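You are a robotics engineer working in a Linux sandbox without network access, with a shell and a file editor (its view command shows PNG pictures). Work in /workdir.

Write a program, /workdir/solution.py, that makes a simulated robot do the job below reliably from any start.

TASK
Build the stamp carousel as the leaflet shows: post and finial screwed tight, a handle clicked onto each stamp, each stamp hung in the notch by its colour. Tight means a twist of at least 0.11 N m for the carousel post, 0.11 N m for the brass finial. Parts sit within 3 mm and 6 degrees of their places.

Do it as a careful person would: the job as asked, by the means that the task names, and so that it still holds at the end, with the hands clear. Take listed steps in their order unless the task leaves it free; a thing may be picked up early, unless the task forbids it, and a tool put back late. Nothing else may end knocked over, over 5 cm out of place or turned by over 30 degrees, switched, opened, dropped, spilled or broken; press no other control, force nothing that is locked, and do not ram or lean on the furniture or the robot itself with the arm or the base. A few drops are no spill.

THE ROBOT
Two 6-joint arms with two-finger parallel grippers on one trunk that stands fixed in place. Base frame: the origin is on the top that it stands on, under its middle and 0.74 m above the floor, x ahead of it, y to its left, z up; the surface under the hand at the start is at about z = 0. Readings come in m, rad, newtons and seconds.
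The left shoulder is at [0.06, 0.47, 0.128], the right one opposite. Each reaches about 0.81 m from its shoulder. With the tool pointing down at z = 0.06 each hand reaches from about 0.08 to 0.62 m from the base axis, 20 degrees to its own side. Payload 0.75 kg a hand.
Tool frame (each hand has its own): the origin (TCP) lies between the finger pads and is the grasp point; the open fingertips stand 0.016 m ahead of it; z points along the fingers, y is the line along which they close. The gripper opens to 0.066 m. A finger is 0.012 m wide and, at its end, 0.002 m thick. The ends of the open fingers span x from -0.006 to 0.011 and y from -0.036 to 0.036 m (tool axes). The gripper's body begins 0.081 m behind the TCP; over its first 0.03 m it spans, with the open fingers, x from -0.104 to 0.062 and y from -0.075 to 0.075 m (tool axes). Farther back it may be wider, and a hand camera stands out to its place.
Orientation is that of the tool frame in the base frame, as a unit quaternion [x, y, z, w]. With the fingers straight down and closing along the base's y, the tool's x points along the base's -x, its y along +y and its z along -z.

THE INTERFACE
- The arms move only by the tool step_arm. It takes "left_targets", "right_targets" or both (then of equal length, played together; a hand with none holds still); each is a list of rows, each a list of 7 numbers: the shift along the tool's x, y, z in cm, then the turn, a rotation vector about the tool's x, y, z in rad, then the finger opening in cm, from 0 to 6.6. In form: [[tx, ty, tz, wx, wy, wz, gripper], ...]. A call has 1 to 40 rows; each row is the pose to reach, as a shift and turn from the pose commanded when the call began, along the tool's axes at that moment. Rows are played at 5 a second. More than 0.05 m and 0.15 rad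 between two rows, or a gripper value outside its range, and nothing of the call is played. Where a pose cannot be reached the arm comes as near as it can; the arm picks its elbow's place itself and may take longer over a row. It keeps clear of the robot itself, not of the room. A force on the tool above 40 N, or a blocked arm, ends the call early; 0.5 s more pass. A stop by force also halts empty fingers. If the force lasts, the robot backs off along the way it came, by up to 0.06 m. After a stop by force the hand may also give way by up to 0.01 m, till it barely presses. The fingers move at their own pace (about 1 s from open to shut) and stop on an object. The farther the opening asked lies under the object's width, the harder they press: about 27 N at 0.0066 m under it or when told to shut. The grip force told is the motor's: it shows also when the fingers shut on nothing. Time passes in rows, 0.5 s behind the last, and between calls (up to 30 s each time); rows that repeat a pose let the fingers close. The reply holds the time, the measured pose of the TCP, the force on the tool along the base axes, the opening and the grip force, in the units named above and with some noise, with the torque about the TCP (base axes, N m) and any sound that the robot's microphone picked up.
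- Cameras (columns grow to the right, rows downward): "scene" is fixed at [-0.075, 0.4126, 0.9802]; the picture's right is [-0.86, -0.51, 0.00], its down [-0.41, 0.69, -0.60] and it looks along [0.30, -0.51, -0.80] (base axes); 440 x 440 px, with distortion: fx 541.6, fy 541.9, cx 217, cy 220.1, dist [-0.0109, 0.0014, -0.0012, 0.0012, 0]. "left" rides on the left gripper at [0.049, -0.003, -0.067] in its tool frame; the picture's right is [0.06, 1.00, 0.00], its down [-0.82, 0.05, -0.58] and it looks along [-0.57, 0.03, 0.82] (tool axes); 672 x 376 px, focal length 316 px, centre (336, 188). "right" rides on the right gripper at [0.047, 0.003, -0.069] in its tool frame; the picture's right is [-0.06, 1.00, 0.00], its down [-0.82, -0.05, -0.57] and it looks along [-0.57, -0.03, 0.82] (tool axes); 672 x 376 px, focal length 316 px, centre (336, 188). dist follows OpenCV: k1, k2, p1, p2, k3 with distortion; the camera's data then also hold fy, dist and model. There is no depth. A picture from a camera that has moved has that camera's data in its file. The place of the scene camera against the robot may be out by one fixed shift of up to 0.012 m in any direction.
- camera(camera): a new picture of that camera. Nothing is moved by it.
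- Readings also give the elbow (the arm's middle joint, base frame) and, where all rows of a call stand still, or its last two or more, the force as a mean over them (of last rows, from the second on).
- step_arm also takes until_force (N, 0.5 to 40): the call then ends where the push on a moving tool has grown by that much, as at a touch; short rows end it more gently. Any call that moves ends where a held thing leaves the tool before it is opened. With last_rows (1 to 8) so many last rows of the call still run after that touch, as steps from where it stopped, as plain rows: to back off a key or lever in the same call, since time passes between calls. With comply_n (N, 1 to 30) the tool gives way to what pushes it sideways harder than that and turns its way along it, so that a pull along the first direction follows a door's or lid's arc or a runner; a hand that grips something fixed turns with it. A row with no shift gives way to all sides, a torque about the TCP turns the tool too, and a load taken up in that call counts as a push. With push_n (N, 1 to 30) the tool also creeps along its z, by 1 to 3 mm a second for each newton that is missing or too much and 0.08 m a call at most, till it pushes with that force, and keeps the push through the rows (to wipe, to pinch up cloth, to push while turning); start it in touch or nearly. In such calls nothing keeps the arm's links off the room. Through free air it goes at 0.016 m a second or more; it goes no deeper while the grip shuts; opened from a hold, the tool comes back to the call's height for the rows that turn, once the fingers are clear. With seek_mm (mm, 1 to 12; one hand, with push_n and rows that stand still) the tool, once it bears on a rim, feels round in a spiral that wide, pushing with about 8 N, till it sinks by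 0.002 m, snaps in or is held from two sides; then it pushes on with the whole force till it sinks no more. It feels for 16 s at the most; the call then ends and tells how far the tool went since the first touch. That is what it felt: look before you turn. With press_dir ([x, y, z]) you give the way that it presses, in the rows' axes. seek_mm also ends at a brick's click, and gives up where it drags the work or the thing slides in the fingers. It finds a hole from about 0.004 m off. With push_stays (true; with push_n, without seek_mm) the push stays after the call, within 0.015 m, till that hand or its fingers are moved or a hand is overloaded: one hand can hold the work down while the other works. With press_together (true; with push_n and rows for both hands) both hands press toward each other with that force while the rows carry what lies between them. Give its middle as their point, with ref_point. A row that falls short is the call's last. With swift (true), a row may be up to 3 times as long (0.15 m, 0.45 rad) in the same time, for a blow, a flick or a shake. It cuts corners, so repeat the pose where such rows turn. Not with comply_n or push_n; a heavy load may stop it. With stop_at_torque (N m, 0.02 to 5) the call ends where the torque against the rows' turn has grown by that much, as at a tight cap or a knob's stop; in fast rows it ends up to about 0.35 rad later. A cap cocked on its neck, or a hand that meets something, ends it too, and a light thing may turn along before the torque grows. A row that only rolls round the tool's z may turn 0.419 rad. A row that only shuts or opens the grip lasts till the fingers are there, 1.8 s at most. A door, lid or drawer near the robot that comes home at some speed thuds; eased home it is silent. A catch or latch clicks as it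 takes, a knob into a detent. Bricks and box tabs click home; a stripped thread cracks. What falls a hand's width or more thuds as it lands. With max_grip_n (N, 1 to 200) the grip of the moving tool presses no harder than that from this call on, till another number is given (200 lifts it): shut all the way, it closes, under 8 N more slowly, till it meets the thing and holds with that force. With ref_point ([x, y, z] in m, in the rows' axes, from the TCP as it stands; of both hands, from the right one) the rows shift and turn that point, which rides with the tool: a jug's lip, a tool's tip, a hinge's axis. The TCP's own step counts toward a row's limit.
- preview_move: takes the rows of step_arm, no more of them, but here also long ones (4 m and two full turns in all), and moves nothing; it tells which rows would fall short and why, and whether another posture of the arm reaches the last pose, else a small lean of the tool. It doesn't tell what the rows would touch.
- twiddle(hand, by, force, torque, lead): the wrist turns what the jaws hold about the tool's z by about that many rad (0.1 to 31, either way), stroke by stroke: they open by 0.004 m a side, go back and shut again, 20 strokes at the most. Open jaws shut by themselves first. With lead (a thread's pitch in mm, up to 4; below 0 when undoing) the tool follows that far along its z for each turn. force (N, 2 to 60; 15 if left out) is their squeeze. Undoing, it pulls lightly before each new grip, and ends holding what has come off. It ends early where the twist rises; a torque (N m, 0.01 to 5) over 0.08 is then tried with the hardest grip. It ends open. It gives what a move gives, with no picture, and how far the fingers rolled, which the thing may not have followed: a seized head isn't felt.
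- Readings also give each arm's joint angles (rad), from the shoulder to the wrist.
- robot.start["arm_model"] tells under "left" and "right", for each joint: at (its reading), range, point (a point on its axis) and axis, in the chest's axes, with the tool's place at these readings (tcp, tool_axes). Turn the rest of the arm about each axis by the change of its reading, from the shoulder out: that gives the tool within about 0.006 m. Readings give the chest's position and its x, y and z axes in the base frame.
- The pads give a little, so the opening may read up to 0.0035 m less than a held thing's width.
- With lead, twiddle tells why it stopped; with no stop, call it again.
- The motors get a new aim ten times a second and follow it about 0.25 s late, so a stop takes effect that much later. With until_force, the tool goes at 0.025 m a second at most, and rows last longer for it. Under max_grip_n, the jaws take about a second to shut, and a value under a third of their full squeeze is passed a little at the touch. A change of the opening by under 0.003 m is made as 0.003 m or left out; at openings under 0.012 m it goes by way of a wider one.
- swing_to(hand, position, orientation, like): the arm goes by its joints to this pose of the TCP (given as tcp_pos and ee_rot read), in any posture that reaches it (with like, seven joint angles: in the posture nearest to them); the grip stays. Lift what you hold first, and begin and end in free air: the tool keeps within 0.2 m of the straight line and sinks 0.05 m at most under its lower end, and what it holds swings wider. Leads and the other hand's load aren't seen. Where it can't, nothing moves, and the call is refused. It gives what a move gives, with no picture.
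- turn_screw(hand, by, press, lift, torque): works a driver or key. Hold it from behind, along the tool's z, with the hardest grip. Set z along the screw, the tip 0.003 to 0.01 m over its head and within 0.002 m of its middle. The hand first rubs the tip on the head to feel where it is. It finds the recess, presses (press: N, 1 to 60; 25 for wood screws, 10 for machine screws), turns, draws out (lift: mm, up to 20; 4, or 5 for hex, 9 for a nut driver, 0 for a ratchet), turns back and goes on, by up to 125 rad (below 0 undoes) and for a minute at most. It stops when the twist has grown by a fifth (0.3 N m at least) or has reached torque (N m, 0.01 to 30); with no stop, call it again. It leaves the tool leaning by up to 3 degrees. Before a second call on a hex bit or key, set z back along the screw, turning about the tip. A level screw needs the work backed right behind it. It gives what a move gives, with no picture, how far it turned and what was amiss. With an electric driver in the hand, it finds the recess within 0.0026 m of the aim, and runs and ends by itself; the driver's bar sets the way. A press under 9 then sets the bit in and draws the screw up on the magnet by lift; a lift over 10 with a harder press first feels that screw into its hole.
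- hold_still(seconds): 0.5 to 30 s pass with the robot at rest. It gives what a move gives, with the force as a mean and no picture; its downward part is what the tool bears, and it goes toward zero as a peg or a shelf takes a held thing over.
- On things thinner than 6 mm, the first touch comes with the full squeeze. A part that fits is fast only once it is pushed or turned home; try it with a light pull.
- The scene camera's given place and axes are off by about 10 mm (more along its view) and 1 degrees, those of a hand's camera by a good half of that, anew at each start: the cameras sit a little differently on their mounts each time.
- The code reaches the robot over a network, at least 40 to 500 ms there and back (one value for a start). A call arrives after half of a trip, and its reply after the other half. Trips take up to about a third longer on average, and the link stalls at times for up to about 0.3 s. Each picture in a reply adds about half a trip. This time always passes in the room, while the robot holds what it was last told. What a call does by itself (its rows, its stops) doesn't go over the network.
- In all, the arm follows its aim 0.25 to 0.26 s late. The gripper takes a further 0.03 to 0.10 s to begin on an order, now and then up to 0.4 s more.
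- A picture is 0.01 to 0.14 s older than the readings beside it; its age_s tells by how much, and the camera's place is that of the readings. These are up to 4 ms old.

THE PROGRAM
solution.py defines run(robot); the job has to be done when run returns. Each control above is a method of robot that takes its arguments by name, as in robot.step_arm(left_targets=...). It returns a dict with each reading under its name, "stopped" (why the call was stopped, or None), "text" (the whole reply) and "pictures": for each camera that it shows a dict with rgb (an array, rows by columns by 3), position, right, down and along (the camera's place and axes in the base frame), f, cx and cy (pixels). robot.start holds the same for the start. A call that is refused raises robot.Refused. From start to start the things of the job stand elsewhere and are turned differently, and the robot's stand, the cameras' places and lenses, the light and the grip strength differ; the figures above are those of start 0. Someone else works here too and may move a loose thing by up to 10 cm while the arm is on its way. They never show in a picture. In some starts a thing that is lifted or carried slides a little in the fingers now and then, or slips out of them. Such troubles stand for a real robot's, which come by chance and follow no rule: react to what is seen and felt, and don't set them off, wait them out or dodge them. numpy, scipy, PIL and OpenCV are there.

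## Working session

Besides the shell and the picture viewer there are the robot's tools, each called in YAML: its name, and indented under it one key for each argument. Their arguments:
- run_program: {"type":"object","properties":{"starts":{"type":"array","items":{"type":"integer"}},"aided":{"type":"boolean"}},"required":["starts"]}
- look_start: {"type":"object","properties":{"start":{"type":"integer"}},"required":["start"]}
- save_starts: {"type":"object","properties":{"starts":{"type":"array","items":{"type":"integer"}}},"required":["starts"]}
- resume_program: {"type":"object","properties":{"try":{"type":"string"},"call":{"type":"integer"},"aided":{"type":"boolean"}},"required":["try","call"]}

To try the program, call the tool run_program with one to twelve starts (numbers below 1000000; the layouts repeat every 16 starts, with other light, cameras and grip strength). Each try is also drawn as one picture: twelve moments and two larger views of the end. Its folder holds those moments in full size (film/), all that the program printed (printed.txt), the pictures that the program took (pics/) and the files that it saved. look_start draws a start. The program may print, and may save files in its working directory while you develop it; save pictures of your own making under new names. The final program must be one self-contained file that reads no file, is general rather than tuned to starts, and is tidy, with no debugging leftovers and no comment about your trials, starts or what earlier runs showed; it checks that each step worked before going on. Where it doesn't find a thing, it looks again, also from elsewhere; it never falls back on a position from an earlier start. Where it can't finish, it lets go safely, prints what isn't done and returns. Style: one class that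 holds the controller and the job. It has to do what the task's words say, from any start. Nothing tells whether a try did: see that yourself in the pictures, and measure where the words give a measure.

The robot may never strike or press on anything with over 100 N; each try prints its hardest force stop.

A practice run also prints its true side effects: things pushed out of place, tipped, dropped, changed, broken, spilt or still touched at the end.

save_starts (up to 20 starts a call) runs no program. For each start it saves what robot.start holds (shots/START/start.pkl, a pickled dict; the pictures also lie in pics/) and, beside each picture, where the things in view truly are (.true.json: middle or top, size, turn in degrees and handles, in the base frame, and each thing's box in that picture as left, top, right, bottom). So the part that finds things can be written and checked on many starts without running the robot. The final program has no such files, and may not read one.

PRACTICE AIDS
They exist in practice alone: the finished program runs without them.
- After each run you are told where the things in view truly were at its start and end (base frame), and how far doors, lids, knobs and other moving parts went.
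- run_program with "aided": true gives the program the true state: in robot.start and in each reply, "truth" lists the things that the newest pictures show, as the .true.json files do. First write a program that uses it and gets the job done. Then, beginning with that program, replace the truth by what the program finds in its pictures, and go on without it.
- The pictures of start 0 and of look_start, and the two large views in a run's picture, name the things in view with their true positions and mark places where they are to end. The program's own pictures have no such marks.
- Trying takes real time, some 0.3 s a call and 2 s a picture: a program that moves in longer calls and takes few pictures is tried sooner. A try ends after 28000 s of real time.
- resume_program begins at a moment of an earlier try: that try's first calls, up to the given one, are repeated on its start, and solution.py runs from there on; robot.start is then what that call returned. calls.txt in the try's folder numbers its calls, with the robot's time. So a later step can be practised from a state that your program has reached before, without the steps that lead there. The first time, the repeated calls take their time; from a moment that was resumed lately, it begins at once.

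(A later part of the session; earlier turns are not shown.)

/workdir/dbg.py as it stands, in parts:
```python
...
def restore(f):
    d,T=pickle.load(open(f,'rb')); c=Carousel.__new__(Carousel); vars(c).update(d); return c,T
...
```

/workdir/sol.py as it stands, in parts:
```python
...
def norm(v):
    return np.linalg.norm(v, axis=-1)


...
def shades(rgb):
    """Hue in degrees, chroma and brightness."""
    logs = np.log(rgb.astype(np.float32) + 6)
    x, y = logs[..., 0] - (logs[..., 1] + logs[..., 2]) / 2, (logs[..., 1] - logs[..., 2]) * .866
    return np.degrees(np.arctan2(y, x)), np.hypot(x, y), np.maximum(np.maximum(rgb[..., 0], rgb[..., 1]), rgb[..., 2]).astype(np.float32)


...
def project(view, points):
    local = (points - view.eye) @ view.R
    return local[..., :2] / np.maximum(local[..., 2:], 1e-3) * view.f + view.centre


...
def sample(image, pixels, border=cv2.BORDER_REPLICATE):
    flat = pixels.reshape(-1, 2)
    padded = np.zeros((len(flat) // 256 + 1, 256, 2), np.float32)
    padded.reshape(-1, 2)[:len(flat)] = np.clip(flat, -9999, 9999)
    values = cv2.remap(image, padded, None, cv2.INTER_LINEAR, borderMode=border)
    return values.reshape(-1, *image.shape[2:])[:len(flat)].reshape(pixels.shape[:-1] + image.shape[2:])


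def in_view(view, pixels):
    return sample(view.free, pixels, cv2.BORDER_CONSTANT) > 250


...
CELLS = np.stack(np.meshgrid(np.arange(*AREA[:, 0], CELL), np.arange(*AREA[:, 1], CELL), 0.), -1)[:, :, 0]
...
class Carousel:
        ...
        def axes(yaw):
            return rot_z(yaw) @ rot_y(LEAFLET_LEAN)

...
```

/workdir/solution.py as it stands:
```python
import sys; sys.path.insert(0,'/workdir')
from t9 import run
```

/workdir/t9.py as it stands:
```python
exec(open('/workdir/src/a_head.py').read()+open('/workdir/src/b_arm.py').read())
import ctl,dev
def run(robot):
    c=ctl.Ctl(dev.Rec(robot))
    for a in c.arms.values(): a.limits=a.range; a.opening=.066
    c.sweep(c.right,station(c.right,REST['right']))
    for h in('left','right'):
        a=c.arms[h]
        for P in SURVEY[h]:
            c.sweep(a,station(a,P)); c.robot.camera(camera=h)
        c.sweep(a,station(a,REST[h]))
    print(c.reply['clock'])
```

```bash
cd /workdir; for r in 012 013 015 023; do echo "## $r"; cat runs/${r}_start0/solution.py | cut -c1-240; done; echo; tail -22 runs/013_start0/printed.txt | cut -c1-260; tail -14 runs/015_start0/printed.txt | cut -c1-260;  tail -8 runs/023_start0/printed.txt | cut -c1-300
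```

```text
## 012
import sys; sys.path.insert(0,'/workdir')
from exp import *
def run(robot):
    s=Exp(robot); a=s.right
    F=np.array([.264,-.175,0])
    for i in range(2):
        r=s.robot.twiddle(hand='right',by=31,force=15,lead=1.25,torque=.2); s.read(r); s.say('twiddle'); s.truth('post','foot')
## 013
import sys; sys.path.insert(0,'/workdir')
from exp import *
def run(robot):
    s=Exp(robot); a=s.right; a.opening=.045
    F=np.array([.263,-.181,0]); print(a.q)
    def tq(tag): print(tag,s.reply['clock'],'tq',s.reply['right_torque'],'F',a.force,'roll',a.q[5],'w',a.width,s.reply['stopped'],[l for l in s.reply['text'].split('\n') if 'mean' in l and 'right' in l or 'sound' in l])
    P,R=s.pose(a); R=down(np.arctan2(-R[1,0],-R[0,0]))
    s.settle(a,F+[0,0,.100],R,tries=2)
    q=a.q.copy(); q[5]=-1.5; s.sweep(a,q); P,R=s.pose(a); R=down(np.arctan2(-R[1,0],-R[0,0])); s.settle(a,F+[0,0,.100],R,tries=2)
    for i in range(3): s.raw(a,[[0,0,0,0,0,.03*(k+1)] for k in range(3)]); tq('free')
    s.grip(a,0); tq('grip')
    for i in range(8): s.raw(a,[[0,0,0,0,0,.03*(k+1)] for k in range(3)]); tq('turn')
    s.truth('post','foot')
    s.raw(a,[[0,0,0,0,0,.1*(k+1)] for k in range(5)],push_n=8); tq('push turn'); s.say('')
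    s.truth('post','foot')
    s.raw(a,[[0,0,0,0,0,.1*(k+1)] for k in range(5)],push_n=15); tq('push turn'); s.say('')
    s.truth('post','foot')
## 015
import sys; sys.path.insert(0,'/workdir')
from exp import *
def run(robot):
    s=Exp(robot); a=s.right
    F=np.array([.2618,-.1822,0])
    def get(n): return np.array(s.truth(n)[0]['centre'])
    for z in(.148,.147,.139):
        c=get('finial'); P,R=s.pose(a); s.line(a,P+F+[0,0,z]-c,R,step=.002,contact=z<.14); s.say('mv')
    c=get('finial'); P,R=s.pose(a); ref=[float(x) for x in R.T@(c-P)]; print(ref,a.q)
    for i in range(8):
        n=int((2.85-a.q[5])/.4)
        s.raw(a,[[0,0,.4*(k+1)/6.28*.1,0,0,.4*(k+1)] for k in range(n)],stop_at_torque=.15); s.say('turn'); print(s.reply['right_torque'],a.q[5]); s.truth('finial','foot','wheel')
        if s.reply['stopped']: break
        s.grip(a,.036); n=int((2.85+a.q[5])/.4)
        s.raw(a,[[0,0,0,0,0,-.4*(k+1)] for k in range(n)])
        c=get('finial'); P,R=s.pose(a); R=down(np.arctan2(-R[1,0],-R[0,0])); s.line(a,c+[0,0,.006],R); s.grip(a,0); s.say('regrip')
    for i in range(3): s.raw(a,[[0,0,0,0,0,.03*(k+1)] for k in range(3)]); print(s.reply['right_torque'],a.q[5]); s.truth('finial','foot','wheel')
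    s.grip(a,.04); s.line(a,F+[0,0,.2])
## 023
import sys; sys.path.insert(0,'/workdir')
from exp import *
def run(robot):
    s=Exp(robot); a=s.right; B=np.array([.218,-.015,0])
    for f in(5,10,15,20,25,30):
        P,R=s.pose(a); s.press(a,P,[f-3,f,f,f]); s.say('press %d'%f); near(s,a,'handle',B+[0,0,.06])
        if 'click' in s.reply['text']: print(s.reply['text']); print(s.reply.keys()); break
    s.press(a,P,[f/2,0,0]); s.say('off')
    P,R=s.pose(a); s.line(a,P+[0,0,.04],R); s.say('lift'); near(s,a,'handle',B+[0,0,.1]); near(s,a,'red',B)

free 183.9 tq [-0.02, 0.07, -0.01] F [-0.2  0.1  0.9] roll -1.408 w 0.0454 None []
free 185.1 tq [-0.09, 0.02, 0.02] F [0.4 1.2 1.2] roll -1.318 w 0.0454 None []
free 186.3 tq [0.0, 0.06, -0.01] F [ 0.  -0.7  1.2] roll -1.225 w 0.0454 None []
grip 187.6 tq [-0.18, 0.11, -0.01] F [1.7 3.3 1. ] roll -1.227 w 0.0235 None ['right_mean force: [1.61, 1.85, 0.54]']
turn 188.9 tq [-0.03, -0.07, 0.12] F [1.2 2.1 1. ] roll -1.15 w 0.0235 None []
turn 190.2 tq [-0.11, 0.04, 0.18] F [4.3 3.9 5.7] roll -1.063 w 0.0235 None []
turn 191.4 tq [0.04, 0.05, 0.13] F [ 1.6  2.2 -0.1] roll -0.972 w 0.0232 None []
turn 192.6 tq [-0.08, 0.07, 0.2] F [2.8 1.9 0.9] roll -0.89 w 0.0232 None []
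turn 193.8 tq [-0.11, 0.02, 0.24] F [3.1 3.2 2.6] roll -0.801 w 0.0232 None []
turn 195.1 tq [-0.12, 0.06, 0.27] F [4.  3.7 1.6] roll -0.716 w 0.0232 None []
turn 196.3 tq [0.0, -0.04, 0.35] F [2.4 0.9 0.4] roll -0.634 w 0.0232 None []
turn 197.6 tq [-0.01, -0.05, 0.3] F [0.2 0.  1.1] roll -0.546 w 0.0232 None []
  T carousel foot [0.261, -0.182, 0.019] 28.0 0
  T carousel post [0.261, -0.182, 0.079] 80.0 0
push turn 199.4 tq [-0.09, 0.12, 0.27] F [1.5 1.5 7.5] roll -0.038 w 0.0221 None []
 n 19 t 199.4 p [ 263.2 -180.3   93.2] z [ 0.008  0.002 -1.   ] F [1.5 1.5 7.5] w 0.0221 26.7 | 
  T carousel foot [0.261, -0.182, 0.019] 24.0 0
  T carousel post [0.261, -0.182, 0.079] 76.0 0
push turn 201.4 tq [0.01, -0.01, 0.08] F [-0.4 -2.2 10.3] roll 0.485 w 0.02 None []
 n 21 t 201.4 p [ 264.2 -181.3   84. ] z [ 0.007  0.001 -1.   ] F [-0.4 -2.2 10.3] w 0.02 26.3 | 
  T carousel foot [0.261, -0.182, 0.019] 24.0 0
  T carousel post [0.261, -0.182, 0.079] 76.0 0
  T carousel wheel [0.262, -0.177, 0.108] 22.0 0
  T brass finial [0.262, -0.177, 0.134] 77.0 0
[-0.09, 0.06, 0.2] -0.34
  T carousel foot [0.262, -0.177, 0.019] 6.0 0
  T carousel wheel [0.262, -0.177, 0.108] 22.0 0
  T brass finial [0.262, -0.177, 0.134] 77.0 0
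[-0.09, 0.12, 0.21] -0.251
  T carousel foot [0.262, -0.177, 0.019] 6.0 0
  T carousel wheel [0.262, -0.177, 0.108] 22.0 0
  T brass finial [0.262, -0.177, 0.134] 76.0 0
[0.05, 0.01, 0.29] -0.171
  T carousel foot [0.262, -0.177, 0.019] 6.0 0
  T carousel wheel [0.262, -0.177, 0.108] 22.0 0
  T brass finial [0.262, -0.177, 0.134] 76.0 0
  File "/workdir/dev.py", line 32, in call
    r=getattr(s.r,name)(**kw); pickle.dump((name,kw,pack(r)),s.f); s.f.flush(); return r
    return self._answer()
           ~~~~~~~~~~~~^^
Refused: row 1 steps farther than a row can; nothing moved
```

```bash
cd /workdir; export OMP_NUM_THREADS=1; cat > d8.py <<'E'
from dbg import *
c,T=restore('/tmp/r1.pkl'); b=c.leaflets[1]
g=b.centre-b.axes[:,0]*.1+np.linspace(.22,-.22,1300)[None,:,None]*b.axes[:,1]+np.linspace(.17,-.135,900)[:,None,None]*b.axes[:,2]
A=[sample(v.image,project(v,g)).astype(float) for v in c.views]; W=[(in_view(v,project(v,g))/norm(g-v.eye)**20)[...,None] for v in c.views]
im=(sum(a*w for a,w in zip(A,W))/(sum(W)+1e-6)).astype(np.uint8); cv2.imwrite('v/m.png',cv2.resize(im,None,fx=.75,fy=.75,interpolation=cv2.INTER_AREA)[:,:,::-1])
for st in range(12):
    c,T=restore(f'/tmp/s{st}.pkl'); out=[]
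    for a in c.arms:
        P=np.concatenate([sample(v.image,u)[in_view(v,u)] for v in c.views if v.arm is a for u in [project(v,CELLS[::4,::4].reshape(-1,3))]]); h,ch,va=shades(P); out.append([np.median(h%360).round(),np.median(ch).round(2),np.median(va)])
    print(st,np.array(out).ravel())
E
python3 d8.py
```

```text
0 [114.     0.12 210.   110.     0.12 223.  ]
1 [103.     0.16 200.   106.     0.17 202.  ]
2 [ 80.     0.2  161.    81.     0.18 201.  ]
3 [ 98.     0.15 196.    85.     0.17 186.  ]
4 [ 91.     0.21 175.   101.     0.17 179.  ]
5 [ 92.     0.15 206.    88.     0.16 206.  ]
6 [ 56.     0.19 221.5   69.     0.15 229.  ]
7 [ 81.     0.19 225.   105.     0.17 202.  ]
8 [109.     0.19 192.   111.     0.2  176.  ]
9 [ 95.     0.15 229.   112.     0.15 206.  ]
10 [142.     0.18 191.   139.     0.18 186.  ]
11 [ 96.     0.19 200.    94.     0.18 193.  ]
```

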